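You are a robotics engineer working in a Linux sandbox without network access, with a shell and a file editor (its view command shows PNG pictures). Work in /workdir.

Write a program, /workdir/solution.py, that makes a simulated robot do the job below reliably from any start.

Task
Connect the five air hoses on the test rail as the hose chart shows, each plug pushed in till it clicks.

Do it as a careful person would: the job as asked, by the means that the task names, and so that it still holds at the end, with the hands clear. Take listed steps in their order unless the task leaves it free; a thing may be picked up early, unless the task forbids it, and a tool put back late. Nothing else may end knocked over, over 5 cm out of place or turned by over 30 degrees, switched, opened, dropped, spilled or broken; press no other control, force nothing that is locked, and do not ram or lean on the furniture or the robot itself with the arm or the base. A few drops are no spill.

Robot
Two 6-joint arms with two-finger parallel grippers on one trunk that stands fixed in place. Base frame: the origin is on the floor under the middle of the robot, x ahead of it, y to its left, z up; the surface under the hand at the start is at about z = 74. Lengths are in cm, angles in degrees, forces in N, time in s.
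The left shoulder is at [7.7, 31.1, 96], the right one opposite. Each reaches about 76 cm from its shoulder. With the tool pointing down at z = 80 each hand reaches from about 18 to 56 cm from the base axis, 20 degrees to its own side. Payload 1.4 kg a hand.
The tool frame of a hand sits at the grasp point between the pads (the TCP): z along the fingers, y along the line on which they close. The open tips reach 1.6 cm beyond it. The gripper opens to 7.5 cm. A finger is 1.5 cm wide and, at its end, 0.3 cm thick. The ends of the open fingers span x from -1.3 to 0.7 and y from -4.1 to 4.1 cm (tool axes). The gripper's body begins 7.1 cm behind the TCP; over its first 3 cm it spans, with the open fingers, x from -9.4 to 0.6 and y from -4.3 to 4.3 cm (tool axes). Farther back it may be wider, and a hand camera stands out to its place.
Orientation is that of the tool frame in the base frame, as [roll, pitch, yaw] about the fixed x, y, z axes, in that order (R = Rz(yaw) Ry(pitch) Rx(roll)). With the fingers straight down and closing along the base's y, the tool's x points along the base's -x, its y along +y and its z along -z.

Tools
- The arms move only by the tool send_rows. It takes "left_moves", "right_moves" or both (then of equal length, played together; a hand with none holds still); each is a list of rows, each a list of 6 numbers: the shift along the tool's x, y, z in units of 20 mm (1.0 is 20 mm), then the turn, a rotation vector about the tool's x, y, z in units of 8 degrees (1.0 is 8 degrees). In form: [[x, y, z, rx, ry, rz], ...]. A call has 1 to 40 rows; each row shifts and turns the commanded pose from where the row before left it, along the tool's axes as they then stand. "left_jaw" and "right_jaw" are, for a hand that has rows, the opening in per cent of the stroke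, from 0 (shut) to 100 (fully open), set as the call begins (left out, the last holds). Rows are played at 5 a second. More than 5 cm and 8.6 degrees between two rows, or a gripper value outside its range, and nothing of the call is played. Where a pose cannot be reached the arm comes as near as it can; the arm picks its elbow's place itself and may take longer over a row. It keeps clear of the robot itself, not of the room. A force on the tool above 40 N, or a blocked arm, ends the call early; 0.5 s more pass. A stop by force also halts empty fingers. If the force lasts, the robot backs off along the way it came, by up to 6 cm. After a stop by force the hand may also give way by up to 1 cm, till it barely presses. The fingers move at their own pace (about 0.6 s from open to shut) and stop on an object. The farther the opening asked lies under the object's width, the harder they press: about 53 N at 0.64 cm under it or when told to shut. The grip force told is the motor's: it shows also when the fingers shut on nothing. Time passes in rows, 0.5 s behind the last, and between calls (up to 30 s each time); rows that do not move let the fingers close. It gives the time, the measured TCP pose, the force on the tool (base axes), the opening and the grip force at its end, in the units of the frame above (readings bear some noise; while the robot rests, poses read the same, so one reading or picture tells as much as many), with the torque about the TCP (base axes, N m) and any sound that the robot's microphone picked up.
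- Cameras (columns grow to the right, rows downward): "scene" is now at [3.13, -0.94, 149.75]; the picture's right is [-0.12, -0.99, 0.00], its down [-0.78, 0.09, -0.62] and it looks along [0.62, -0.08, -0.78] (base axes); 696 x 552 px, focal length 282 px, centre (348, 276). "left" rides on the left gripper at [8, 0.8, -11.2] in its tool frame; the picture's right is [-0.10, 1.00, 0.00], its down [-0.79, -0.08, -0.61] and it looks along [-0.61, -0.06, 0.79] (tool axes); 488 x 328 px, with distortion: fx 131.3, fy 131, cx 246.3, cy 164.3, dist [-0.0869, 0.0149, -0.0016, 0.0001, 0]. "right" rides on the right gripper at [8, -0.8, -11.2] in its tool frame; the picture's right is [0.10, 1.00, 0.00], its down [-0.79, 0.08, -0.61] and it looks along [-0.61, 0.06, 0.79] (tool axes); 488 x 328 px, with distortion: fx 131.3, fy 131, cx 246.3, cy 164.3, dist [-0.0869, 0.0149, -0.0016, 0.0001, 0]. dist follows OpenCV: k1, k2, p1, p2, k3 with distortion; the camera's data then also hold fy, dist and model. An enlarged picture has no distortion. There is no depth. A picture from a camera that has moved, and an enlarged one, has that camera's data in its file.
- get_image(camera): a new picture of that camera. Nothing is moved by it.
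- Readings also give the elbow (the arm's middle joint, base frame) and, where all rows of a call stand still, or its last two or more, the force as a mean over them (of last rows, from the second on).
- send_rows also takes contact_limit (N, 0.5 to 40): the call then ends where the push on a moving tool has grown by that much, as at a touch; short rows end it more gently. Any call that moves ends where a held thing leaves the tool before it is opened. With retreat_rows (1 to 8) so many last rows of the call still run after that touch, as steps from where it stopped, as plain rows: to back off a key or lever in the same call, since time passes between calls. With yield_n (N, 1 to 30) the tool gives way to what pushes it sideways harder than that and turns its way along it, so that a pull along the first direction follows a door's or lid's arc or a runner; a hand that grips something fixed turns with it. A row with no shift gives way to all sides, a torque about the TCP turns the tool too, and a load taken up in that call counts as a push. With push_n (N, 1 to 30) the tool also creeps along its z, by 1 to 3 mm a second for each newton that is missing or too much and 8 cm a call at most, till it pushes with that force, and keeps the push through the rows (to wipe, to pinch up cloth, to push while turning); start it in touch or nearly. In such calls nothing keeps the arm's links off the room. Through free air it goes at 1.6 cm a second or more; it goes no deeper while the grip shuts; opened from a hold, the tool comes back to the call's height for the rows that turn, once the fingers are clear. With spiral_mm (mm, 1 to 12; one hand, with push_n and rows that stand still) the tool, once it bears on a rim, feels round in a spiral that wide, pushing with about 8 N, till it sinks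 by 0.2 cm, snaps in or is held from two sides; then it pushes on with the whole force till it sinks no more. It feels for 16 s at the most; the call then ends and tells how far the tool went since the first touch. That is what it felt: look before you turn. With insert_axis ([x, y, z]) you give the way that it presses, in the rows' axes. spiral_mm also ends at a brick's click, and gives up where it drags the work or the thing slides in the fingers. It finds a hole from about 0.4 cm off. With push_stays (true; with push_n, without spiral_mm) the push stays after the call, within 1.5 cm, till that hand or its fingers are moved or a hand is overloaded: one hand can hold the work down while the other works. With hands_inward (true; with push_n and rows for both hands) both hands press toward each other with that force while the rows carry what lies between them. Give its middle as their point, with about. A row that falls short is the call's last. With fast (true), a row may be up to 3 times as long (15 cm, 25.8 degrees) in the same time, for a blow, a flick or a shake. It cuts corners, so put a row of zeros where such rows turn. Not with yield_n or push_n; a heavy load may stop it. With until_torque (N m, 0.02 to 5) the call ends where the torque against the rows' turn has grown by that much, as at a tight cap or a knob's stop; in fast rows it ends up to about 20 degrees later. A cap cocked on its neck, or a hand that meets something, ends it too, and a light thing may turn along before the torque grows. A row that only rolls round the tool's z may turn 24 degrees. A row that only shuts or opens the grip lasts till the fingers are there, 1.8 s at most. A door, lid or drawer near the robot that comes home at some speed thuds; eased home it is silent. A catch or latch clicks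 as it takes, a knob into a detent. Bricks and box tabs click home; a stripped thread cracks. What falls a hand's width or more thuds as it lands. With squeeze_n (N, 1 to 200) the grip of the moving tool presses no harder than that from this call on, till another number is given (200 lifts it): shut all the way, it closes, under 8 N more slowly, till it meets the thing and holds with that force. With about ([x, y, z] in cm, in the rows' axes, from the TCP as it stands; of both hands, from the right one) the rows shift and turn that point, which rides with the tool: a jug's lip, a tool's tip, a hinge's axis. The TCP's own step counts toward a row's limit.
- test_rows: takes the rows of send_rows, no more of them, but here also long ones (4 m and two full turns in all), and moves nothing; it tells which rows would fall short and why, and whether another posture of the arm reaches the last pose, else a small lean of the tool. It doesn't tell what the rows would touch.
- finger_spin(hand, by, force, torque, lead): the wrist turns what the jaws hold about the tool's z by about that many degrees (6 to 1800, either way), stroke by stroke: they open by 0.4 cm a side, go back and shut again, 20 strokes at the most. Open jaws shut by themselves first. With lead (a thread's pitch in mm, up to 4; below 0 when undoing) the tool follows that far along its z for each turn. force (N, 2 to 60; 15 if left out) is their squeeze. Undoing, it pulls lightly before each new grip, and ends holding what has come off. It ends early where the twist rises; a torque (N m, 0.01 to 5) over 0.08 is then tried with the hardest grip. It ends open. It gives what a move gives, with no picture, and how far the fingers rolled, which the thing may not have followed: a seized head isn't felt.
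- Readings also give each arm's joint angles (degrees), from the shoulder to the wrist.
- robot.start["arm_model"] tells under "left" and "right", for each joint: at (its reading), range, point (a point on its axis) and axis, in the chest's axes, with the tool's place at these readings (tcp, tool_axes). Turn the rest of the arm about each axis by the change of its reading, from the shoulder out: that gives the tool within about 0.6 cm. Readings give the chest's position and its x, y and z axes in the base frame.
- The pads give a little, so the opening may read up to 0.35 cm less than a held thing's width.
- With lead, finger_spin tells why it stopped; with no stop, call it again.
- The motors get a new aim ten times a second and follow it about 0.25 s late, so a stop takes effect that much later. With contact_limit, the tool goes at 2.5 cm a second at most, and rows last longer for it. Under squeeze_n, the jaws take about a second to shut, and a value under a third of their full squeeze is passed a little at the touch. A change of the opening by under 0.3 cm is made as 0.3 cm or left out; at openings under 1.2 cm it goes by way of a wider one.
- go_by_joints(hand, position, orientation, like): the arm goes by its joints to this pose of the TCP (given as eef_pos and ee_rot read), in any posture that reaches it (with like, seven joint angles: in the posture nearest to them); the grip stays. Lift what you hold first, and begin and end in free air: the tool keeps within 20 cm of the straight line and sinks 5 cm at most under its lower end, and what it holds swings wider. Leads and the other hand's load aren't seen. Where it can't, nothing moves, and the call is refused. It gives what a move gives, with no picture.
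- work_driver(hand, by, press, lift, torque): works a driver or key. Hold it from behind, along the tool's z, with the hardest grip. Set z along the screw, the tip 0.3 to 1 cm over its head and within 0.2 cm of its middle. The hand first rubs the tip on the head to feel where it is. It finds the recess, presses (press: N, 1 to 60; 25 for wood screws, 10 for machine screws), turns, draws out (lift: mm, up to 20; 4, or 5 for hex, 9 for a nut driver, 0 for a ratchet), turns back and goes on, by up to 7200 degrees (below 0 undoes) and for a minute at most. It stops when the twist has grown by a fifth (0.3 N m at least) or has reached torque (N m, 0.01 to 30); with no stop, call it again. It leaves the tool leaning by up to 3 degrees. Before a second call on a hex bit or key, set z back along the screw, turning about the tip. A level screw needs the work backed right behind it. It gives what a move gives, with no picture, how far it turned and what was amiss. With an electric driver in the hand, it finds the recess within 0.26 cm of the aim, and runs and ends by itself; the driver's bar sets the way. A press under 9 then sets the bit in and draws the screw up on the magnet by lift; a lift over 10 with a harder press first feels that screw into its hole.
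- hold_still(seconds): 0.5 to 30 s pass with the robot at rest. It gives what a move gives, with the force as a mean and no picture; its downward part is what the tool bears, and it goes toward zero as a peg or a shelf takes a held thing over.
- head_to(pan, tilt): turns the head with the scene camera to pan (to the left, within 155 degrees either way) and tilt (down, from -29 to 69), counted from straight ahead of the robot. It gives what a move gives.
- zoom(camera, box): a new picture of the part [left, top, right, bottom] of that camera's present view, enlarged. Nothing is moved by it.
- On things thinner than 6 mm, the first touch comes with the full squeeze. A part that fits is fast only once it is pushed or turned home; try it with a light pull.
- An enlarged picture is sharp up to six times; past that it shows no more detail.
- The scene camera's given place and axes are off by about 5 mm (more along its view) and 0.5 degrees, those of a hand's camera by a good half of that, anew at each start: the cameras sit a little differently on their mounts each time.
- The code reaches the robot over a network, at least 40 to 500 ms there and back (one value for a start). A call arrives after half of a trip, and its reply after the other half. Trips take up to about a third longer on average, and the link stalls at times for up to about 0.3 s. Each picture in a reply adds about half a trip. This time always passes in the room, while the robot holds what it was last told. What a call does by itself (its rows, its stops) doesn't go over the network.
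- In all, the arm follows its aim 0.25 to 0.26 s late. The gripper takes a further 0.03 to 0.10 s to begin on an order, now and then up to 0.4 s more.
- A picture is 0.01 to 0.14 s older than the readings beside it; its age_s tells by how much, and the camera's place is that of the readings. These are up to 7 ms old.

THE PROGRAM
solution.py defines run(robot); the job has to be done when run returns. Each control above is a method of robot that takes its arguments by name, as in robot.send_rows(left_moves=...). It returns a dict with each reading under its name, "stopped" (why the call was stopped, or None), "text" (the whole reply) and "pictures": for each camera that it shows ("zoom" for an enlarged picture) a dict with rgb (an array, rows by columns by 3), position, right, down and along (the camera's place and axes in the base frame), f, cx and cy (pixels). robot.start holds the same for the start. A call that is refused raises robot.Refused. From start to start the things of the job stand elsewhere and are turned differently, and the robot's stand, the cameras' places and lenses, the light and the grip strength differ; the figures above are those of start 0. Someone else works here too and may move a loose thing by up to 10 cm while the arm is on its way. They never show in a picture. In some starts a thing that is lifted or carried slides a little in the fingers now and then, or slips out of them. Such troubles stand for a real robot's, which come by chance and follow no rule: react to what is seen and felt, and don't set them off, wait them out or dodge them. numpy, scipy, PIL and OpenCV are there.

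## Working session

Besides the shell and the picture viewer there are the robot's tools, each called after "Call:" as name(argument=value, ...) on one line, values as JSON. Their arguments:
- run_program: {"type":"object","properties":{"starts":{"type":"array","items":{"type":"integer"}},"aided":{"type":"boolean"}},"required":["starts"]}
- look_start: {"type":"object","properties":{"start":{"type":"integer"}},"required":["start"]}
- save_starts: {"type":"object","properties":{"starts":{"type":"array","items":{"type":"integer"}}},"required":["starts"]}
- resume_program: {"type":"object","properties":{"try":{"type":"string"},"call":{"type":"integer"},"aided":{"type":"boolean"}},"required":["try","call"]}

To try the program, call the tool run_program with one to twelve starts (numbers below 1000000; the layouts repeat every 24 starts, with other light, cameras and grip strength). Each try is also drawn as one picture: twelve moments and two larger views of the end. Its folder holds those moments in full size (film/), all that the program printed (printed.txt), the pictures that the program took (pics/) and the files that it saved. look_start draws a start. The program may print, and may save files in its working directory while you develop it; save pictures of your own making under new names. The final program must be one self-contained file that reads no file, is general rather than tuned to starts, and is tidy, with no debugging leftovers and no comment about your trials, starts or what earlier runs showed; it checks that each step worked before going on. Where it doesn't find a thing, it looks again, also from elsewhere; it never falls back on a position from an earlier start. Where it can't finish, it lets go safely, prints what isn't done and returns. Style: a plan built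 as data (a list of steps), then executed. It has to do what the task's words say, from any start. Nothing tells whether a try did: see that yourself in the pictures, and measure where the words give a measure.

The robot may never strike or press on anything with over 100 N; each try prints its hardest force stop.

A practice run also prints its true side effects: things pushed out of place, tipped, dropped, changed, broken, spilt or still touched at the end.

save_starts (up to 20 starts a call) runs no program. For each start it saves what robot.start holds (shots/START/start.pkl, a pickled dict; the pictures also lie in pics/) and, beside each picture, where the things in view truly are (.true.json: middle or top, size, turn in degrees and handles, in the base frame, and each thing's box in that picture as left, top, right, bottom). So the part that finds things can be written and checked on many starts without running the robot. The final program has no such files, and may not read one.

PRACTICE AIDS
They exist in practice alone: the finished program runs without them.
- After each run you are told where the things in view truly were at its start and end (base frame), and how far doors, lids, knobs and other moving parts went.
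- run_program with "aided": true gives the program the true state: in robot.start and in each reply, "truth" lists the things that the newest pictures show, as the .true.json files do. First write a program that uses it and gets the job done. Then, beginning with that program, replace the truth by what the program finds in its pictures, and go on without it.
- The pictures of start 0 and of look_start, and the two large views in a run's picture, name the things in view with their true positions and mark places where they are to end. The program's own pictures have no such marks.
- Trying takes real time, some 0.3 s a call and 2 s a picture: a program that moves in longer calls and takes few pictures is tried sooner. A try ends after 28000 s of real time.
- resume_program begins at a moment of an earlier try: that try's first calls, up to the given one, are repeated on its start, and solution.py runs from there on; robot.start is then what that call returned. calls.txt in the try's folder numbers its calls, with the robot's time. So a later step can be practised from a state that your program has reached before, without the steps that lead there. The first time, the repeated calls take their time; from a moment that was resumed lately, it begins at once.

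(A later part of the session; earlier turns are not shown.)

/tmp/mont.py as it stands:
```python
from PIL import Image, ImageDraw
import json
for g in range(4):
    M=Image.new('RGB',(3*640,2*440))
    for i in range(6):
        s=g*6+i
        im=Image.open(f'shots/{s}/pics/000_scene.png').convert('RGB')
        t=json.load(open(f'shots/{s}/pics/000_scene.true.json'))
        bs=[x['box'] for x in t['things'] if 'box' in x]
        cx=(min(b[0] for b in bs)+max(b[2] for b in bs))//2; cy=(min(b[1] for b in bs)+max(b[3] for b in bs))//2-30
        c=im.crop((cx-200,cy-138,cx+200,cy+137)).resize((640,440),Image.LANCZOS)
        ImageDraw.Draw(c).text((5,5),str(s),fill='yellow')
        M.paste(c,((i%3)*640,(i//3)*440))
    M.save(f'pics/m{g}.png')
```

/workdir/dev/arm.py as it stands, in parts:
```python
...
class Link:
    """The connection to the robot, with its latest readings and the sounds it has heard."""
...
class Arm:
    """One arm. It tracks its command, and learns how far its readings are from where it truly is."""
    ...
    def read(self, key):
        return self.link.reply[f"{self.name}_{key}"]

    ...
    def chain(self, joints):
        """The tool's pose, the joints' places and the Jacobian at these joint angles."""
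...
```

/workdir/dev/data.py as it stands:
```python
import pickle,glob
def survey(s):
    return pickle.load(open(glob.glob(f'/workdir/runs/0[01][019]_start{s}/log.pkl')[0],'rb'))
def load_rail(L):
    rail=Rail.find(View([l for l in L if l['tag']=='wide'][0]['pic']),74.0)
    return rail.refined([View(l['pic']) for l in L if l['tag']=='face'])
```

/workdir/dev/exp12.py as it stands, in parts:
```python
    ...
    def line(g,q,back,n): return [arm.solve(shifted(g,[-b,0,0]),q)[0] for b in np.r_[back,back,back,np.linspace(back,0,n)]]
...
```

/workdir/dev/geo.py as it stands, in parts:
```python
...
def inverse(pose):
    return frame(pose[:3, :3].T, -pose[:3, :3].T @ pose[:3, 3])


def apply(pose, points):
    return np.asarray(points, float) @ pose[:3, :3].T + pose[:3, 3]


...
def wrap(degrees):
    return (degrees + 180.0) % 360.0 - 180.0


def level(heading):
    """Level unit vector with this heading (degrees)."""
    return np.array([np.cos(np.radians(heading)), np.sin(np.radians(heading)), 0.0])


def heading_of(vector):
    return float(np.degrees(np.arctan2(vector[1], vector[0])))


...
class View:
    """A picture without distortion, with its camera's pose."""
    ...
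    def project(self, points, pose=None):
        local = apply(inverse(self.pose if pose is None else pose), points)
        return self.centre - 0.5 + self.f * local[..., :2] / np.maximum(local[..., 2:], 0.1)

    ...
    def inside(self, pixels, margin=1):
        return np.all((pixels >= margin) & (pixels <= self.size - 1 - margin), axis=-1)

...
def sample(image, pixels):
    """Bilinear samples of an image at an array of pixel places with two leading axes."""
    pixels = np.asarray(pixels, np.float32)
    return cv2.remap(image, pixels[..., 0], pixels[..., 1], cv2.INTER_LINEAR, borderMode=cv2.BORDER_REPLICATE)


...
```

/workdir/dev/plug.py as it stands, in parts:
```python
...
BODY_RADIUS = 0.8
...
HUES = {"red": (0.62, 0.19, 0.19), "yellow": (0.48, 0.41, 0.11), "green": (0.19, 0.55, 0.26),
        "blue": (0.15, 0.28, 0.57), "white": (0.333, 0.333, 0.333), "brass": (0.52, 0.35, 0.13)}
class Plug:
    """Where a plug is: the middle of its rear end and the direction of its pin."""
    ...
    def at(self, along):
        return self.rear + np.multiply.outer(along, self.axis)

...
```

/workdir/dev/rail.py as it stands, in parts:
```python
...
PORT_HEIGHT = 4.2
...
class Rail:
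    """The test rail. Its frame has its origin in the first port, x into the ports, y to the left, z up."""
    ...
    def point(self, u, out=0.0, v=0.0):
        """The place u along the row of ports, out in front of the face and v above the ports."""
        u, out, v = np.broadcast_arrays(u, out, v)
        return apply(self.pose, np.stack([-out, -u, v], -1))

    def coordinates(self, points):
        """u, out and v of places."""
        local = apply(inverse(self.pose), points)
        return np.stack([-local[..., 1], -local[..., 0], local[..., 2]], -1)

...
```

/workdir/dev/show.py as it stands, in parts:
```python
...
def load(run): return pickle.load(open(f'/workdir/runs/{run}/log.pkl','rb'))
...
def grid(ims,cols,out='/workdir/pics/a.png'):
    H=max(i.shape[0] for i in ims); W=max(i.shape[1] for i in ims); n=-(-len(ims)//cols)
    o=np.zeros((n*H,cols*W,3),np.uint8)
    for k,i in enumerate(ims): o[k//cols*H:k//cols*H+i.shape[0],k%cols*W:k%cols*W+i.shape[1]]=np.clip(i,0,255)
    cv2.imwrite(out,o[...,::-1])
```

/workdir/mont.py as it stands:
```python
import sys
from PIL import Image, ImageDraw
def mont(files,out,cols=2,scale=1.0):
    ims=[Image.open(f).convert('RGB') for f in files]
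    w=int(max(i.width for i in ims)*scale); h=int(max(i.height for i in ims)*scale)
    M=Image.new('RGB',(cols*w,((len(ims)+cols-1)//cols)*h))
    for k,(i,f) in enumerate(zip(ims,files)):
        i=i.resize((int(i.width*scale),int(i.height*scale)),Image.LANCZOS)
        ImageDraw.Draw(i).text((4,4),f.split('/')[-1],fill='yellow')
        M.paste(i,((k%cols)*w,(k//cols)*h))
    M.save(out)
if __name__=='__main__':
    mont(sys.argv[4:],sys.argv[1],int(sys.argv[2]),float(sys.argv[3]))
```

View /workdir/start0/pics/000_scene.png

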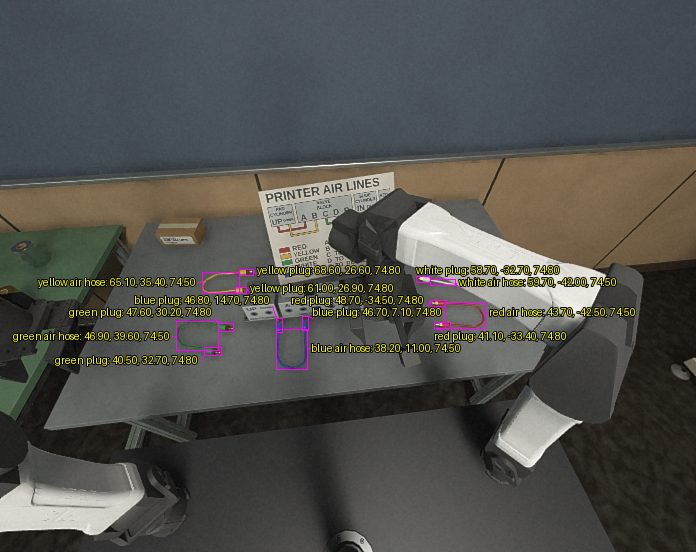

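```bash
cd /workdir; ls runs | tr '\n' ' '; cat dev/exp5.py; cat dev/an5.py | head -40
```

```text
002_start1 004_start3 005_start3 006_start3 007_start3 008_start3 009_start0 010_start1 010_start10 010_start11 010_start12 010_start2 010_start3 010_start4 010_start5 010_start6 010_start7 010_start8 010_start9 011_start13 011_start14 011_start15 011_start16 011_start17 011_start18 011_start19 011_start20 011_start21 011_start22 011_start23 012_start3 013_start3 014_start3 015_start3 016_start3 017_start3 018_start3 019_start3 020_start3 021_start3 022_start3 023_start3 024_start3 def run(robot):
    Dev.show=lambda *a:None
    d=Dev(robot)
    d.r=robot.head_to(pan=0,tilt=55)
    for h,s in (('left',1),('right',-1)):
        p,R=d.pose(h)
        if p[2]<100: d.go(h,[p[0],p[1],102])
        if abs(p[1])<42: d.go(h,[26,46*s,102],tool_R(0,0),step=4)
    sc=d.image('scene')
    def box(pts,tag):
        u=sc.proj(np.array(pts,float)); lo,hi=u.min(0),u.max(0)
        return d.zoom('scene',[lo[0],lo[1],hi[0],hi[1]],tag)
    box([[44,36,78],[44,-36,78],[64,0,78]],'wide')
    rail=Rail.find(View(d.log[-1]['pic']),74.0)
    for u in (6,21.3,36.6): d.zoom_at('scene',sc,rail.point(u),58,'face')
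    rail=rail.refined([View(l['pic']) for l in d.log[-3:]])
    for s in (1,-1): box([[26,-3*s,74],[26,52*s,74],[85,-3*s,74]],'table')
    for t in d.truth:
        if 'hose' in t['name']: d.zoom_at('scene',sc,t['centre'],58,t['name'])
    print('RAIL',rail.pose[:3,3],rail.point(21.3),round(rail.heading,1),len(rail.patches))
    d.save()
from base import *
from PIL import Image
L=pickle.load(open('../runs/008_start3/log.pkl','rb'))
Z=[l for l in L if l['cam']=='right' and l['pic']['f']>200][:2]
def circ(s,r,n=48,ph=0):
    a=np.linspace(0,2*np.pi,n,endpoint=False)+ph
    return np.c_[np.full(n,s),r*np.cos(a),r*np.sin(a)]
from scipy.optimize import minimize
def polys(c,x,g):
    p=x[:3]; R=rotv([0,0,x[3]])@rotv([0,x[4],0])
    s1,s2,s3,s4,r0,rp,rh=g
    P=lambda X:c.proj(p+X@R.T)
    hull=lambda u:cv2.convexHull(u.astype(np.float32))[:,0]
    return hull(P(np.vstack([circ(0,r0),circ(s1,.85),circ(s2,.85)]))),hull(P(np.vstack([circ(s2,rh,6,x[5]),circ(s3,rh,6,x[5])]))),hull(P(np.vstack([circ(s3,rp),circ(s4-.25,rp),circ(s4-.08,rp*.8),circ(s4,rp*.5)])))
out=[]
for l in Z:
    c=Cam(l['pic']); f=c.rgb.astype(float); s=f.sum(2)+10
    red=np.clip((f[...,0]+f[...,2]*.6-1.6*f[...,1]-5)/60,0,1); col=np.clip((f[...,0]-f[...,2]+5)/np.where(f[...,0]-f[...,1]>22,80,50),0,1)
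    def rend(pl):
        m=np.zeros((c.rgb.shape[0]*3,c.rgb.shape[1]*3),np.uint8)
        for q in pl: cv2.fillPoly(m,[((q*3+1)*16).astype(np.int32)],255,cv2.LINE_8,4)
        return cv2.resize(m,c.rgb.shape[1::-1],interpolation=cv2.INTER_AREA)/255.
    def cost(v):
        b,h,p=polys(c,v[:6],v[6:]); B=rend([b]); A=rend([b,h,p]); x0=int(b[:,0].min())-3
        return (np.abs(B-red)[:,x0:]).sum()+(np.abs(A-col)[:,x0:]).sum()
    ys,xs=np.nonzero(cv2.erode((red>.5).astype(np.uint8),np.ones((45,45)))); p=c.onz(np.array([xs.mean(),ys.mean()]),74.85)
    v=np.r_[p-1.3*np.array([np.cos(1.87),np.sin(1.87),0]),1.87,0,0.3,.4,2.4,3.2,4.35,.5,.34,.85]
    sc=np.r_[.3,.3,.3,.05,.05,.3,.05,.1,.1,.1,.05,.03,.03]; rng=np.random.default_rng(0)
    C=np.diag(sc)
    for it in range(45):
        S=v+rng.normal(size=(70,13))@C.T; o=np.argsort([cost(u) for u in S])[:14]; D=S[o]-v; v=S[o].mean(0); C=np.linalg.cholesky(0.7*C@C.T+0.3*D.T@D/14+1e-9*np.eye(13))
    print(v.round(3).tolist(),cost(v))
    im=cv2.resize(c.rgb,None,fx=1.6,fy=1.6)
    for q in polys(c,v[:6],v[6:]): cv2.polylines(im,[(q*1.6+.3).astype(np.int32)],True,(0,255,0),1)
    out.append(im[100:450])
Image.fromarray(np.hstack(out)).save('../pics/a.png')
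# stiffness
st=pickle.load(open('../shots/3/start.pkl','rb')); K=Kin(st,'left')
L=pickle.load(open('../runs/007_start3/log.pkl','rb'))
import re
```

```bash
cd /workdir/dev; cat > t_col.py <<'E'
exec(open('show.py').read())
import collections
S=collections.defaultdict(list)
for s in range(24):
    L=survey(s); rail=load_rail(L); T={}
    tr=[t for l in L if l['tag']=='table' for t in l['truth']]
    if s==0: print({t['name'] for t in tr}); print([t for t in tr if 'rail' in t['name']][:1])
    row=[]
    for l in L:
        if l['tag']!='table': continue
        v=View(l['pic'])
        xs,ys=np.meshgrid(np.arange(30,46,.5),np.arange(-45,45,.5)); px=v.project(np.stack([xs,ys,xs*0+rail.table_z],-1))
        g=np.median(sample(v.rgb,px)[v.inside(px)],0); row.append(g)
        for t in l['truth']:
            if t['name'].endswith('plug') and 'box' in t:
                b=np.array(t['box']).astype(int); 
                if b.min()<2 or b[2]>v.size[0]-3 or b[3]>v.size[1]-3: continue
                im=cv2.GaussianBlur(v.rgb,(0,0),1.5)[b[1]:b[3],b[0]:b[2]].reshape(-1,3)/g
                c=t['name'].split()[0]; h=im/im.sum(1,keepdims=True)
                d=np.linalg.norm(h-HUES[c],axis=1) if c!='white' else -im.min(1)
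                k=np.argsort(d)[:len(d)//8]; S[c].append(np.r_[h[k].mean(0),im[k].mean()])
                if c=='blue':
                    k=np.argsort(-(h[:,0]-h[:,2]))[:len(d)//14]; S['brass'].append(np.r_[h[k].mean(0),im[k].mean()])
    print(s,row[0],row[1],v.size,round(v.f))
for c,a in S.items(): a=np.array(a); print(c,len(a),np.percentile(a,[2,50,98],axis=0).tolist().__repr__()[:0],*np.percentile(a,[2,50,98],axis=0))
E
python t_col.py
```

```text
{'red plug', 'green air hose', 'red air hose', 'white air hose', 'blue plug', 'yellow plug', 'yellow air hose', 'green plug', 'blue air hose', 'white plug'}
[]
0 [88.61 90.62 88.02] [97.78 99.31 95.91] [696 552] 948
1 [109.12 112.36 111.09] [105.7  108.82 107.77] [696 552] 949
2 [105.59 107.56 108.22] [103.62 105.44 106.41] [696 552] 949
3 [108.65 114.75 118.  ] [103.95 109.45 112.81] [696 552] 947
4 [104.79 107.41 107.15] [ 99.5  101.08 101.53] [696 552] 947
5 [122.39 118.6  113.03] [119.5  115.   109.04] [696 552] 947
6 [117.   118.5  113.01] [117.12 117.56 112.06] [696 552] 948
7 [108.53 106.48 104.56] [105.85 103.37 101.97] [696 552] 948
8 [125.77 125.59 118.73] [125.25 123.66 116.34] [696 552] 950
9 [129.95 129.47 128.91] [122.79 121.97 121.97] [696 552] 947
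10 [131.04 128.37 123.72] [129.96 126.67 122.06] [696 552] 947
11 [148.71 145.43 138.11] [146.17 142.02 135.69] [696 552] 949
12 [107. 108. 105.] [105.77 105.91 103.91] [696 552] 947
13 [125.37 125.89 123.75] [120.43 119.24 118.11] [696 552] 949
14 [121.34 126.03 127.18] [118.05 122.22 124.21] [696 552] 947
15 [113.56 119.39 120.24] [109.3  114.23 115.92] [696 552] 951
16 [117.34 126.59 122.71] [113.62 122.66 118.47] [696 552] 949
17 [118.34 120.56 118.77] [118.87 120.16 117.92] [696 552] 949
18 [90.03 91.31 86.79] [90.93 90.59 87.12] [696 552] 951
19 [143.94 141.58 139.56] [140.35 137.28 136.01] [696 552] 949
20 [125.77 120.69 115.62] [123.36 117.43 113.34] [696 552] 949
21 [119.52 114.6  107.09] [111.46 105.94 100.02] [696 552] 951
22 [125.86 119.93 112.45] [122.   115.46 108.07] [696 552] 949
23 [140.93 142.36 138.29] [135.6  136.53 133.26] [696 552] 948
```

```bash
cd /workdir/dev; python - <<'E'
exec(open('show.py').read())
L=survey(3)
for l in L:
    if l['tag']=='table': print(l['truth'][:2]); break
E
```

```text
[{'name': 'red air hose', 'centre': [43.9, -29.7, 74.5], 'corners': [[42.6, -34.3, 74.3], [48.1, -32.2, 74.3], [45.6, -22.5, 74.8], [38.4, -24.8, 74.8]], 'top_z': 74.8}, {'name': 'red plug', 'centre': [37.7, -22.7, 74.8], 'size': [1.7, 1.7, 4.3], 'yaw': 17.0, 'tilt': 90, 'foot_top_z': [74.0, 75.7]}]
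```

```bash
cd /workdir/dev; python - <<'E'
s=open('t_col.py').read()
s=s.replace("and 'box' in t:",":").replace("b=np.array(t['box']).astype(int); ","c0=v.project(np.array(t['centre'])+[0,0,rail.table_z-74]); b=np.r_[c0-28,c0+28].astype(int)").replace("len(d)//8","len(d)//25").replace("len(d)//14","len(d)//60").replace("    print(s,row[0],row[1],v.size,round(v.f))\n","")
open('t_col.py','w').write(s)
E
python t_col.py
```

```text
{'green air hose', 'red air hose', 'yellow air hose', 'blue plug', 'blue air hose', 'white air hose', 'green plug', 'red plug', 'yellow plug', 'white plug'}
[]
yellow 48  [0.45 0.39 0.11 0.97] [0.48 0.4  0.12 1.08] [0.49 0.4  0.16 1.33]
green 46  [0.21 0.48 0.28 0.59] [0.22 0.5  0.28 0.71] [0.24 0.51 0.28 0.87]
blue 52  [0.16 0.29 0.53 0.77] [0.17 0.29 0.54 0.85] [0.17 0.29 0.55 1.02]
brass 52  [0.43 0.34 0.21 0.42] [0.44 0.34 0.21 0.53] [0.45 0.35 0.22 0.77]
red 48  [0.61 0.2  0.18 0.61] [0.62 0.2  0.18 0.71] [0.62 0.21 0.19 0.9 ]
white 45  [0.34 0.33 0.31 1.49] [0.34 0.34 0.32 1.66] [0.35 0.34 0.33 1.88]
```

```bash
cd /workdir/dev; cat > t_m.py <<'E'
exec(open('show.py').read())
ims=[]
for s in (2,22,1,15):
    L=survey(s); rail=load_rail(L)
    v=View([l for l in L if l['tag']=='wide'][0]['pic'])
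    im=v.rgb.copy()
    c=v.project(rail.point(21.3)); 
    ims.append(im[int(c[1])-190:int(c[1])+70])
    print(v.size)
grid(ims,2)
E
python t_m.py
```

```text
[696 552]
[696 552]
[696 552]
[696 552]
```

View /workdir/pics/a.png

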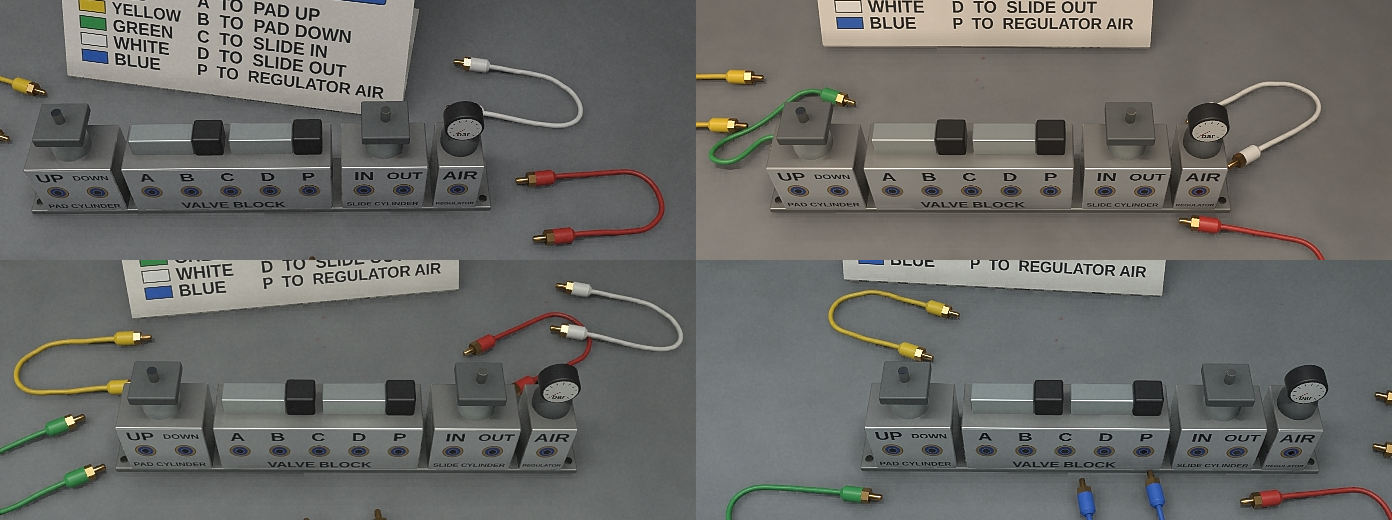

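```bash
cd /workdir/dev; python - <<'E'
exec(open('show.py').read()+open('arm.py').read())
st=pickle.load(open('../shots/3/start.pkl','rb'))
class R: start=st
a=Arm(Link(R),'right')
pose,piv,J=a.chain(a.home)
print(apply(inverse(pose),piv)); print(J[3:].T@pose[:3,:3]); print(piv, np.degrees(a.home))
E
ls ../runs/016_start3 ../runs/016_start3/film; python -c "
from PIL import Image; import glob
for f in sorted(glob.glob('/workdir/runs/016_start3/film/*'))[:2]: print(Image.open(f).size)"
```

```text
[[ 20.43  16.26   9.63]
 [ 18.73  15.11   5.57]
 [ 16.7   13.42 -20.7 ]
 [ -4.36  -0.08 -24.03]
 [ -7.73  -2.13 -16.63]
 [ -4.4    0.01 -13.1 ]]
[[-0.   -0.02 -1.  ]
 [-0.54  0.84 -0.01]
 [-0.54  0.84 -0.01]
 [-0.54  0.84 -0.01]
 [ 0.84  0.54 -0.  ]
 [-0.    0.    1.  ]]
[[  5.98 -30.    91.93]
 [  7.66 -31.09  96.02]
 [  9.61 -32.36 122.32]
 [ 30.54 -45.97 125.93]
 [ 33.92 -48.17 118.57]
 [ 30.61 -46.07 115.  ]] [-33.01   5.06  90.47  83.82  90.72 -32.59]
../runs/016_start3:
calls.txt
film
film.png
log.pkl
pics
printed.txt
solution.py

../runs/016_start3/film:
00_0s.png
01_13s.png
02_19s.png
03_34s.png
04_41s.png
05_54s.png
06_60s.png
07_73s.png
08_80s.png
09_95s.png
10_105s.png
11_111s.png
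(640, 400)
(640, 400)
```

```bash
cd /workdir; python mont.py pics/a.png 2 1.0 runs/016_start3/film/00_0s.png runs/016_start3/film/03_34s.png
```

```text
(no output)
```

View /workdir/pics/a.png

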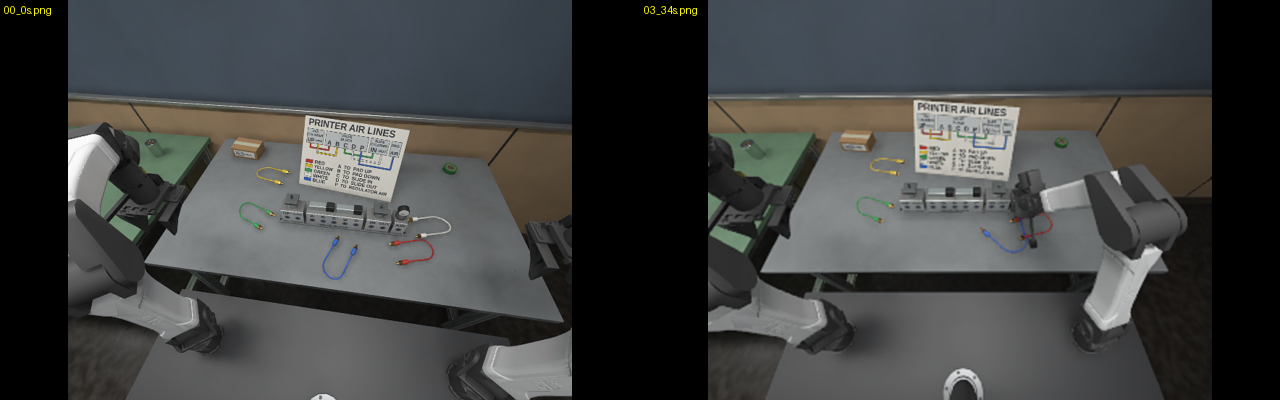

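```bash
cd /workdir/dev; cat > layout.py <<'E'


MAP_RES = 8.0
MAP_CORNER = np.array([20.0, -64.0])
MAP_SIZE = np.array([72.0, 128.0])
RAIL_BOXES = [((-3.9, 46.9), (-6.6, 0.3), -3.6), ((-2.4, 45.1), (-6.4, 0.0), 4.4), ((-0.8, 44.9), (-5.6, -0.7), 8.4),
              ((0.8, 3.4), (-4.4, -1.8), 10.7), ((33.4, 36.0), (-4.4, -1.8), 10.7), ((40.2, 45.0), (-5.0, -1.4), 10.7)]


def disc(diameter):
    size = int(diameter) | 1
    return cv2.getStructuringElement(cv2.MORPH_ELLIPSE, (size, size))


def likeness(rgb, colour):
    """How much each pixel of a white-balanced picture has this colour, from 0 to 1."""
    hue = (rgb + 0.02) / (rgb.sum(-1, keepdims=True) + 0.06) - 1 / 3
    wanted = np.array(HUES[colour], np.float32) - 1 / 3
    along = hue @ wanted / (wanted @ wanted)
    across = np.linalg.norm(hue - along[..., None] * wanted, axis=-1) / np.linalg.norm(wanted)
    return (np.clip(along, 0, 1) * np.exp(-(across / (0.1 + 0.2 * np.abs(along))) ** 2)).astype(np.float32)


class Layout:
    """The table as seen from above: where each colour lies, and how high the things are that must not be hit."""

    def __init__(self, views, rail):
        self.views, self.rail, self.eye = views, rail, views[0].pose[:3, 3]
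        self.z = rail.table_z + BODY_RADIUS
        cols, rows = np.meshgrid(*(np.arange(int(size * MAP_RES)) for size in MAP_SIZE))
        self.places = self.place(np.stack([cols, rows], -1))
        total, cover = 0.0, 0.0
        for view in views:
            pixels = view.project(self.places)
            inside = view.inside(pixels)[..., None]
            total, cover = total + inside * sample(view.rgb, pixels), cover + inside
        rgb = total / np.maximum(cover, 1)
        near = (cover[..., 0] > 0) & (np.abs(self.places[..., 0] - 38) < 8) & (np.abs(self.places[..., 1]) < 45)
        self.balance = np.median(rgb[near], axis=0)
        self.rgb = cv2.GaussianBlur((rgb / self.balance).astype(np.float32), (0, 0), 0.7)
        hidden = self.behind(RAIL_BOXES[:3] + RAIL_BOXES[5:])
        chart = self.find_chart(hidden)
        self.shares = {colour: likeness(self.rgb, colour) * ~chart for colour in HUES if colour != "white"}
        self.shares["blue"] *= ~self.behind([((-2.4, 45.1), (0.0, 0.1), 2.0)])
        self.shares["white"] = self.whiteness() * ~(hidden | chart)
        self.heights = np.where(chart, 35.0, 0.0)
        u, out, _ = np.moveaxis(rail.coordinates(self.places), -1, 0)
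        for (first, last), (back, front), top in RAIL_BOXES:
            self.heights[(u > first) & (u < last) & (out > back) & (out < front)] = PORT_HEIGHT + top
        self.levels = np.unique(self.heights)[1:]
        self.gaps = [cv2.distanceTransform((self.heights < top).astype(np.uint8), cv2.DIST_L2, 5) / MAP_RES
                     for top in self.levels]

    def place(self, cells):
        xy = MAP_CORNER + np.asarray(cells) / MAP_RES
        return np.concatenate([xy, np.full(xy.shape[:-1] + (1,), self.z)], -1)

    @staticmethod
    def cell(points):
        return (np.asarray(points)[..., :2] - MAP_CORNER) * MAP_RES

    def behind(self, boxes):
        """The cells that these parts of the rail hide from the camera."""
        mask = np.zeros(self.places.shape[:2], np.uint8)
        for along, depth, top in boxes:
            rays = self.rail.point(*np.meshgrid(along, depth, (-PORT_HEIGHT, top))).reshape(-1, 3) - self.eye
            corners = self.cell(self.eye + rays * (self.z - self.eye[2]) / rays[:, 2:])
            cv2.fillConvexPoly(mask, cv2.convexHull(np.round(corners).astype(np.int32)), 1)
        return cv2.dilate(mask, disc(0.6 * MAP_RES)) > 0

    def find_chart(self, hidden):
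        """The cells covered by the chart, the one large bright sheet behind the rail."""
        beyond = self.rail.coordinates(self.places)[..., 1] < -6.0
        bright = ((self.rgb.min(-1) > 1.0) & (self.rgb.mean(-1) > 1.15) & beyond & ~hidden).astype(np.uint8)
        solid = cv2.morphologyEx(bright, cv2.MORPH_OPEN, disc(1.1 * MAP_RES))
        solid = cv2.morphologyEx(solid, cv2.MORPH_CLOSE, disc(1.5 * MAP_RES))
        _, labels, stats, _ = cv2.connectedComponentsWithStats(solid)
        mask = np.zeros_like(solid)
        if len(stats) > 1:
            largest = labels == 1 + np.argmax(stats[1:, cv2.CC_STAT_AREA])
            cv2.fillConvexPoly(mask, cv2.convexHull(cv2.findNonZero(largest.astype(np.uint8))), 1)
        return cv2.dilate(mask, disc(1.2 * MAP_RES)) > 0

    def whiteness(self):
        light = self.rgb.min(-1)
        ground = cv2.medianBlur(np.clip(100 * light, 0, 255).astype(np.uint8), int(6 * MAP_RES) | 1) / 100.0
        grey = np.exp(-((self.rgb.max(-1) - light) / (0.3 * light + 0.01)) ** 2)
        return (np.clip((light / np.maximum(ground, 0.55) - 1.12) / 0.3, 0, 1) * grey).astype(np.float32)

    def clearance(self, centres, radii):
        """The least gap between these balls and the rail or the chart."""
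        cells = self.cell(centres).reshape(1, -1, 2)
        above = centres.reshape(-1, 3)[:, 2] - self.rail.table_z
        gaps = [np.hypot(sample(gap, cells)[0], np.maximum(above - top, 0)) for gap, top in zip(self.gaps, self.levels)]
        return (np.min(gaps, 0).reshape(centres.shape[:-1]) - radii).min(-1)

    def plugs(self, colour):
        """The plugs of this colour that lie on the table, the plainest first."""
        share = self.shares[colour]
        bulk = cv2.filter2D(share, -1, disc(1.4 * MAP_RES) / disc(1.4 * MAP_RES).sum())
        rows, cols = np.nonzero((bulk > 0.62) & (self.places[..., 0] < 84))
        if len(rows) == 0:
            return []
        best = np.argsort(-bulk[rows, cols])[:3000:2]
        middles, headings = np.column_stack([cols, rows])[best], np.radians(np.arange(0, 360, 7.5))
        ahead = np.column_stack([np.cos(headings), np.sin(headings)])

        def mean(image, alongs, sides):
            return np.mean([sample(image, middles[:, None] + MAP_RES * (along * ahead + side * ahead[:, ::-1] * [-1, 1]))
                            for along in alongs for side in sides], 0)

        brass = cv2.dilate(self.shares["brass"], disc(3))
        body = mean(share, (-0.5, 0.0, 0.5), (-0.55, 0.55)) - 0.5 * mean(share, (-0.5, 0.5), (-1.5, 1.5))
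        hose = mean(cv2.dilate(share, disc(3)), (-2.2, -2.8, -3.4), (0.0,)) - mean(share, (-2.2, -2.8), (-1.0, 1.0))
        pin = mean(brass, (1.7, 2.2, 2.6), (0.0,)) - 0.5 * mean(brass, (2.6,), (-1.1, 1.1)) - mean(share, (2.2, 3.6), (0.0,))
        scores, found = body + 0.5 * hose + 0.6 * pin, []
        while len(found) < 2 and scores.max() > 1.0:
            spot, way = np.unravel_index(np.argmax(scores), scores.shape)
            axis = np.r_[ahead[way], 0.0]
            found.append(Plug(self.place(middles[spot]) - BODY_MIDDLE * axis, axis))
            found[-1].score = scores.max()
            scores[np.linalg.norm(middles - middles[spot], axis=1) < 1.6 * MAP_RES] = 0.0
        return found

    def hose(self, colour):
        """Places along the bare hose, a centimetre apart, each with the hose's heading there."""
        share = self.shares[colour]
        smooth = cv2.GaussianBlur(share, (0, 0), 0.4 * MAP_RES)
        xx, xy, yy = (cv2.Sobel(smooth, -1, dx, dy) * (0.4 * MAP_RES) ** 2 / 4 for dx, dy in ((2, 0), (1, 1), (0, 2)))
        spread = np.hypot(xx - yy, 2 * xy)
        ridge = spread - np.abs(xx + yy + spread)
        bulky = cv2.dilate((smooth > 0.75).astype(np.uint8), disc(2.4 * MAP_RES)) > 0
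        _, labels, stats, _ = cv2.connectedComponentsWithStats((smooth > 0.2).astype(np.uint8))
        long = np.hypot(*stats[:, 2:4].T)[labels] > 5.0 * MAP_RES
        rows, cols = np.nonzero((ridge > 0.17) & (share > 0.5) & long & ~bulky & (self.places[..., 0] < 84))
        order = np.argsort(-ridge[rows, cols])
        taken, spots = np.zeros(share.shape, np.uint8), []
        for row, col in zip(rows[order], cols[order]):
            if not taken[row, col]:
                cv2.circle(taken, (int(col), int(row)), int(MAP_RES), 1, -1)
                ray = self.places[row, col] - self.eye
                place = self.eye + ray * (self.rail.table_z + HOSE_RADIUS - self.eye[2]) / ray[2]
                spots.append((place, 0.5 * np.degrees(np.arctan2(2 * xy[row, col], xx[row, col] - yy[row, col]))))
        return spots
E
sed -i 's/^SHOULDER, BODY_END, NUT_END = .*/SHOULDER, BODY_MIDDLE, BODY_END, NUT_END = 0.4, 1.3, 2.3, 3.1\nHOSE_RADIUS = 0.3/; s/^HUES = .*/HUES = {"red": (0.62, 0.2, 0.18), "yellow": (0.48, 0.4, 0.12), "green": (0.22, 0.5, 0.28),/; s/^        "blue": (0.15.*/        "blue": (0.17, 0.29, 0.54), "white": (0.333, 0.333, 0.333), "brass": (0.46, 0.345, 0.195)}/' plug.py
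sed -i "1s#open('/workdir/dev/data.py').read()#open('/workdir/dev/layout.py').read()+open('/workdir/dev/data.py').read()#" show.py
cat >> show.py <<'E'
COLS=['red','yellow','green','blue','white']
def drawmap(lay,k=0.5):
    im=np.clip(lay.rgb*110,0,255).astype(np.uint8).copy()
    im[lay.heights>30]//=2
    for c in COLS:
        for p in lay.plugs(c): cv2.arrowedLine(im,*[tuple(np.round(lay.cell(q)).astype(int)) for q in (p.rear,p.at(7))],(255,0,255),2)
        for q,h in lay.hose(c): cv2.line(im,*[tuple(np.round(lay.cell(q+s*level(h+90))).astype(int)) for s in (-1,1)],(0,0,0),1)
    im=im.transpose(1,0,2)[::-1,::-1]
    return cv2.resize(im,None,fx=k,fy=k,interpolation=cv2.INTER_AREA)
E
cat > t_lay.py <<'E'
exec(open('show.py').read())
import os
if not os.path.exists('/workdir/pics/rails.pkl'):
    pickle.dump([load_rail(survey(s)).pose for s in range(24)],open('/workdir/pics/rails.pkl','wb'))
RP=pickle.load(open('/workdir/pics/rails.pkl','rb'))
ims=[]
show=[int(a) for a in sys.argv[1:]]
for s in show or range(24):
    L=survey(s); rail=Rail(RP[s]); t0=time.time()
    lay=Layout([View(l['pic']) for l in L if l['tag']=='table'],rail)
    tr={(t['name'],tuple(t['centre'])):t for l in L if l['tag']=='table' for t in l['truth']}.values()
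    found={c:lay.plugs(c) for c in COLS}; hs={c:lay.hose(c) for c in COLS}
    E=[];txt=''
    for c in COLS:
        T=[t for t in tr if t['name']==c+' plug']; txt+=f' {c[0]}{len(found[c])}/{len(T)} h{len(hs[c])}'
        for p in found[c]:
            t=min(T,key=lambda t:np.linalg.norm(p.at(2.15)-t['centre'])); E.append([*(p.at(2.15)-t['centre'])[:2],wrap(heading_of(p.axis)-t['yaw']-90),p.score])
    E=np.array(E); m=np.median(E,0); m[3]=0
    print(s,txt,'off',m[:2],'max',np.abs(E-m).max(0)[:3],'min score %.2f'%E[:,3].min(),'%.1fs'%(time.time()-t0))
    if show: ims.append(drawmap(lay,0.68))
if show: grid(ims,2)
E
python t_lay.py
```

```text
0  r2/2 h21 y2/2 h19 g2/2 h18 b2/2 h20 w2/2 h23 off [-0.54 -0.29] max [0.34 0.41 8.  ] min score 1.87 0.5s
1  r1/2 h15 y2/2 h20 g2/2 h23 b2/2 h21 w2/2 h27 off [-0.36  0.33] max [ 0.4   0.65 11.5 ] min score 1.48 0.5s
2  r2/2 h20 y2/2 h19 g2/2 h19 b2/2 h19 w1/1 h28 off [ 0.47 -0.33] max [0.35 0.5  5.  ] min score 1.81 0.5s
3  r2/2 h20 y2/2 h19 g2/2 h20 b2/2 h19 w2/2 h19 off [ 0.22 -1.02] max [0.52 0.41 6.  ] min score 1.76 0.4s
4  r2/2 h20 y2/2 h19 g2/2 h21 b2/2 h23 w2/2 h24 off [-1.21 -0.02] max [0.25 0.31 6.5 ] min score 1.78 0.4s
5  r2/2 h21 y2/2 h18 g2/2 h20 b2/2 h20 w2/2 h26 off [-0.14  0.32] max [0.64 0.58 6.25] min score 1.45 0.4s
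6  r2/2 h20 y2/2 h18 g2/2 h24 b2/2 h20 w2/2 h20 off [-0.3  0.2] max [0.3  0.26 8.25] min score 1.56 0.4s
7  r2/2 h20 y2/2 h20 g2/2 h20 b2/2 h21 w2/2 h18 off [-0.11 -0.21] max [0.44 0.36 5.5 ] min score 1.65 0.5s
8  r2/2 h21 y2/2 h21 g2/2 h19 b2/2 h21 w2/1 h13 off [-0.24 -0.53] max [  1.36   2.61 168.5 ] min score 1.03 0.5s
9  r2/2 h21 y2/2 h20 g2/2 h20 b2/2 h20 w2/2 h27 off [-0.19  0.75] max [0.52 0.33 5.5 ] min score 1.77 0.5s
10  r2/2 h19 y2/2 h19 g2/2 h24 b2/2 h19 w2/2 h20 off [-0.93  0.75] max [0.31 0.13 6.5 ] min score 1.66 0.4s
11  r2/2 h23 y1/2 h22 g2/2 h19 b2/2 h21 w2/2 h26 off [0.09 0.62] max [0.62 0.61 4.5 ] min score 1.63 0.4s
12  r2/2 h20 y2/2 h20 g2/2 h22 b2/2 h18 w2/2 h21 off [-0.48  0.13] max [0.52 0.62 4.75] min score 1.70 0.4s
13  r2/2 h22 y2/2 h19 g2/2 h19 b2/2 h20 w2/2 h27 off [0.36 0.57] max [0.4  0.51 3.75] min score 1.69 0.5s
14  r2/2 h18 y2/2 h19 g2/2 h20 b2/2 h22 w1/2 h22 off [ 0.17 -0.44] max [0.54 1.02 5.  ] min score 1.20 0.5s
15  r2/2 h20 y2/2 h21 g2/2 h19 b2/2 h22 w2/2 h20 off [-0.39 -0.07] max [0.49 0.56 6.5 ] min score 1.75 0.5s
16  r2/2 h20 y2/2 h18 g2/2 h21 b2/2 h21 w2/2 h20 off [-0.42 -1.03] max [0.56 0.61 5.25] min score 1.80 0.5s
17  r2/2 h19 y2/2 h19 g2/2 h21 b2/2 h19 w2/2 h21 off [0.01 0.63] max [0.46 0.32 6.25] min score 1.71 0.5s
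18  r2/2 h19 y2/2 h20 g2/2 h21 b2/2 h21 w2/2 h23 off [0.05 0.19] max [0.41 0.28 5.5 ] min score 1.75 0.5s
19  r2/2 h21 y2/2 h21 g2/2 h22 b2/2 h20 w2/2 h18 off [0.54 0.01] max [0.39 0.38 6.5 ] min score 1.64 0.5s
20  r2/2 h18 y2/2 h19 g1/1 h15 b2/2 h20 w2/2 h21 off [ 0.45 -1.06] max [0.37 0.51 2.5 ] min score 1.54 0.4s
21  r2/2 h22 y2/2 h22 g2/2 h22 b2/2 h19 w2/2 h18 off [0.57 0.15] max [0.81 1.58 6.75] min score 1.15 0.4s
22  r2/2 h23 y2/2 h20 g1/1 h18 b2/2 h20 w1/1 h27 off [-0.01 -0.16] max [0.33 0.38 4.  ] min score 1.73 0.5s
23  r2/2 h19 y2/2 h20 g2/2 h22 b2/2 h19 w2/2 h25 off [0.11 0.25] max [0.33 0.65 6.5 ] min score 1.62 0.5s
```

```bash
cd /workdir/dev; sed -i 's/scores.max() > 1.0:/scores.max() > 1.3:/' layout.py; python t_lay.py 1 8 5 22 21 14 >/dev/null
```

```text
(no output)
```

View /workdir/pics/a.png

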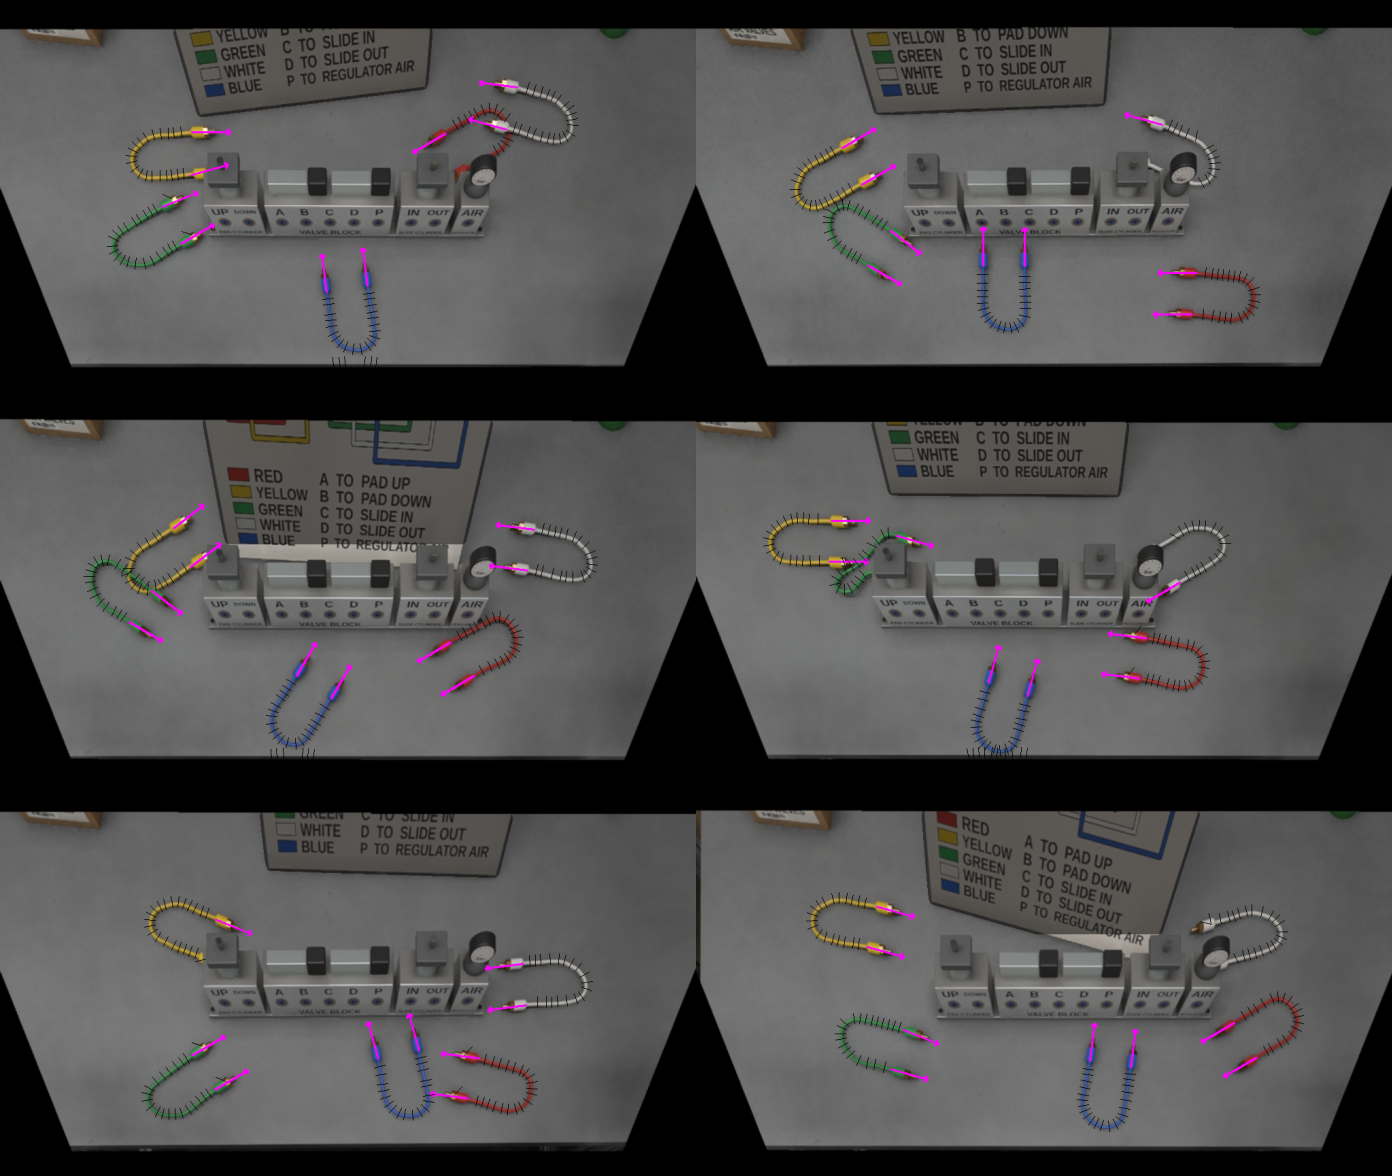

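```bash
cd /workdir/dev; cat t_pitch.py | head -40; python - <<'E'
exec(open('show.py').read())
L=load('016_start3'); print([(i,l['tag'],round(l['pic']['f'])) for i,l in enumerate(L)])
ims=[]
for i in (3,4,6,7):
    v=View(L[i]['pic']); ims.append(cv2.resize(np.clip(v.rgb[130:290,170:330]*1.3,0,255),None,fx=2,fy=2,interpolation=cv2.INTER_CUBIC))
grid(ims,4)
E
```

```text
exec(open('show.py').read().replace("open('/workdir/dev/rail.py').read()","open('/workdir/dev/rail.py').read().replace('        agreeing =','        print(fit.x[6:],fit.fun.std().round(2),end=\" \")\\n        agreeing =')"))
rail=load_rail(survey(3)); 
for run,idx in (('016_start3',(0,2,3,4,7,13,17,18)),('023_start3',(0,1)),('014_start3',(0,5,10))):
  L=load(run)
  for i in idx:
    l=L[i]; v=View(l['pic']); tool=tool_of(l)
    r=rail.locate_camera(v,shifted(v.pose,[0.3,-0.9,-0.2]),1.8)
    if r is None: continue
    e=np.degrees(difference(r[0],v.pose)[3:]); v.pose=r[0]; print(run[:3],i,r[1],'camrot',e,end=' ')
    for t in l['truth']:
        if t['name']!='blue plug': continue
        ax=level(t['yaw']+90)*np.sin(np.radians(t['tilt']))-UP*np.cos(np.radians(t['tilt']))
        g=Plug(np.array(t['centre'])+[0.2,-0.87,-0.24]-2.15*ax,ax)
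        if np.abs(v.project(g.at(1.35))-244)[0]>80: continue
        p,q=fit_plug(v,'blue',g,0.9,lambda p:np.r_[(p.at(1.35)-g.at(1.35))/2])
        print('q%.2f'%q,'d',p.at(1.35)-g.at(1.35),'dpitch %.1f dhead %.1f'%(np.degrees(np.arcsin(p.axis[2])-np.arcsin(ax[2])),heading_of(p.axis)-heading_of(ax)),end='')
    print()
[(0, '', 241), (1, '', 118), (2, 'lying blue', 378), (3, 'lying blue', 378), (4, 'held blue', 378), (5, 'held blue', 378), (6, 'held blue', 378), (7, 'held blue', 378), (8, 'held blue', 378), (9, 'held blue', 378), (10, 'held blue', 378), (11, 'held blue', 378), (12, 'held blue', 378), (13, 'held blue', 378), (14, 'held blue', 378), (15, '', 118), (16, 'lying blue', 378), (17, 'lying blue', 378), (18, 'held blue', 378), (19, 'held blue', 378), (20, 'held blue', 378), (21, 'held blue', 378), (22, 'held blue', 378), (23, 'held blue', 378), (24, 'held blue', 378), (25, 'held blue', 378), (26, 'held blue', 378), (27, 'held blue', 378), (28, 'held blue', 378)]
```

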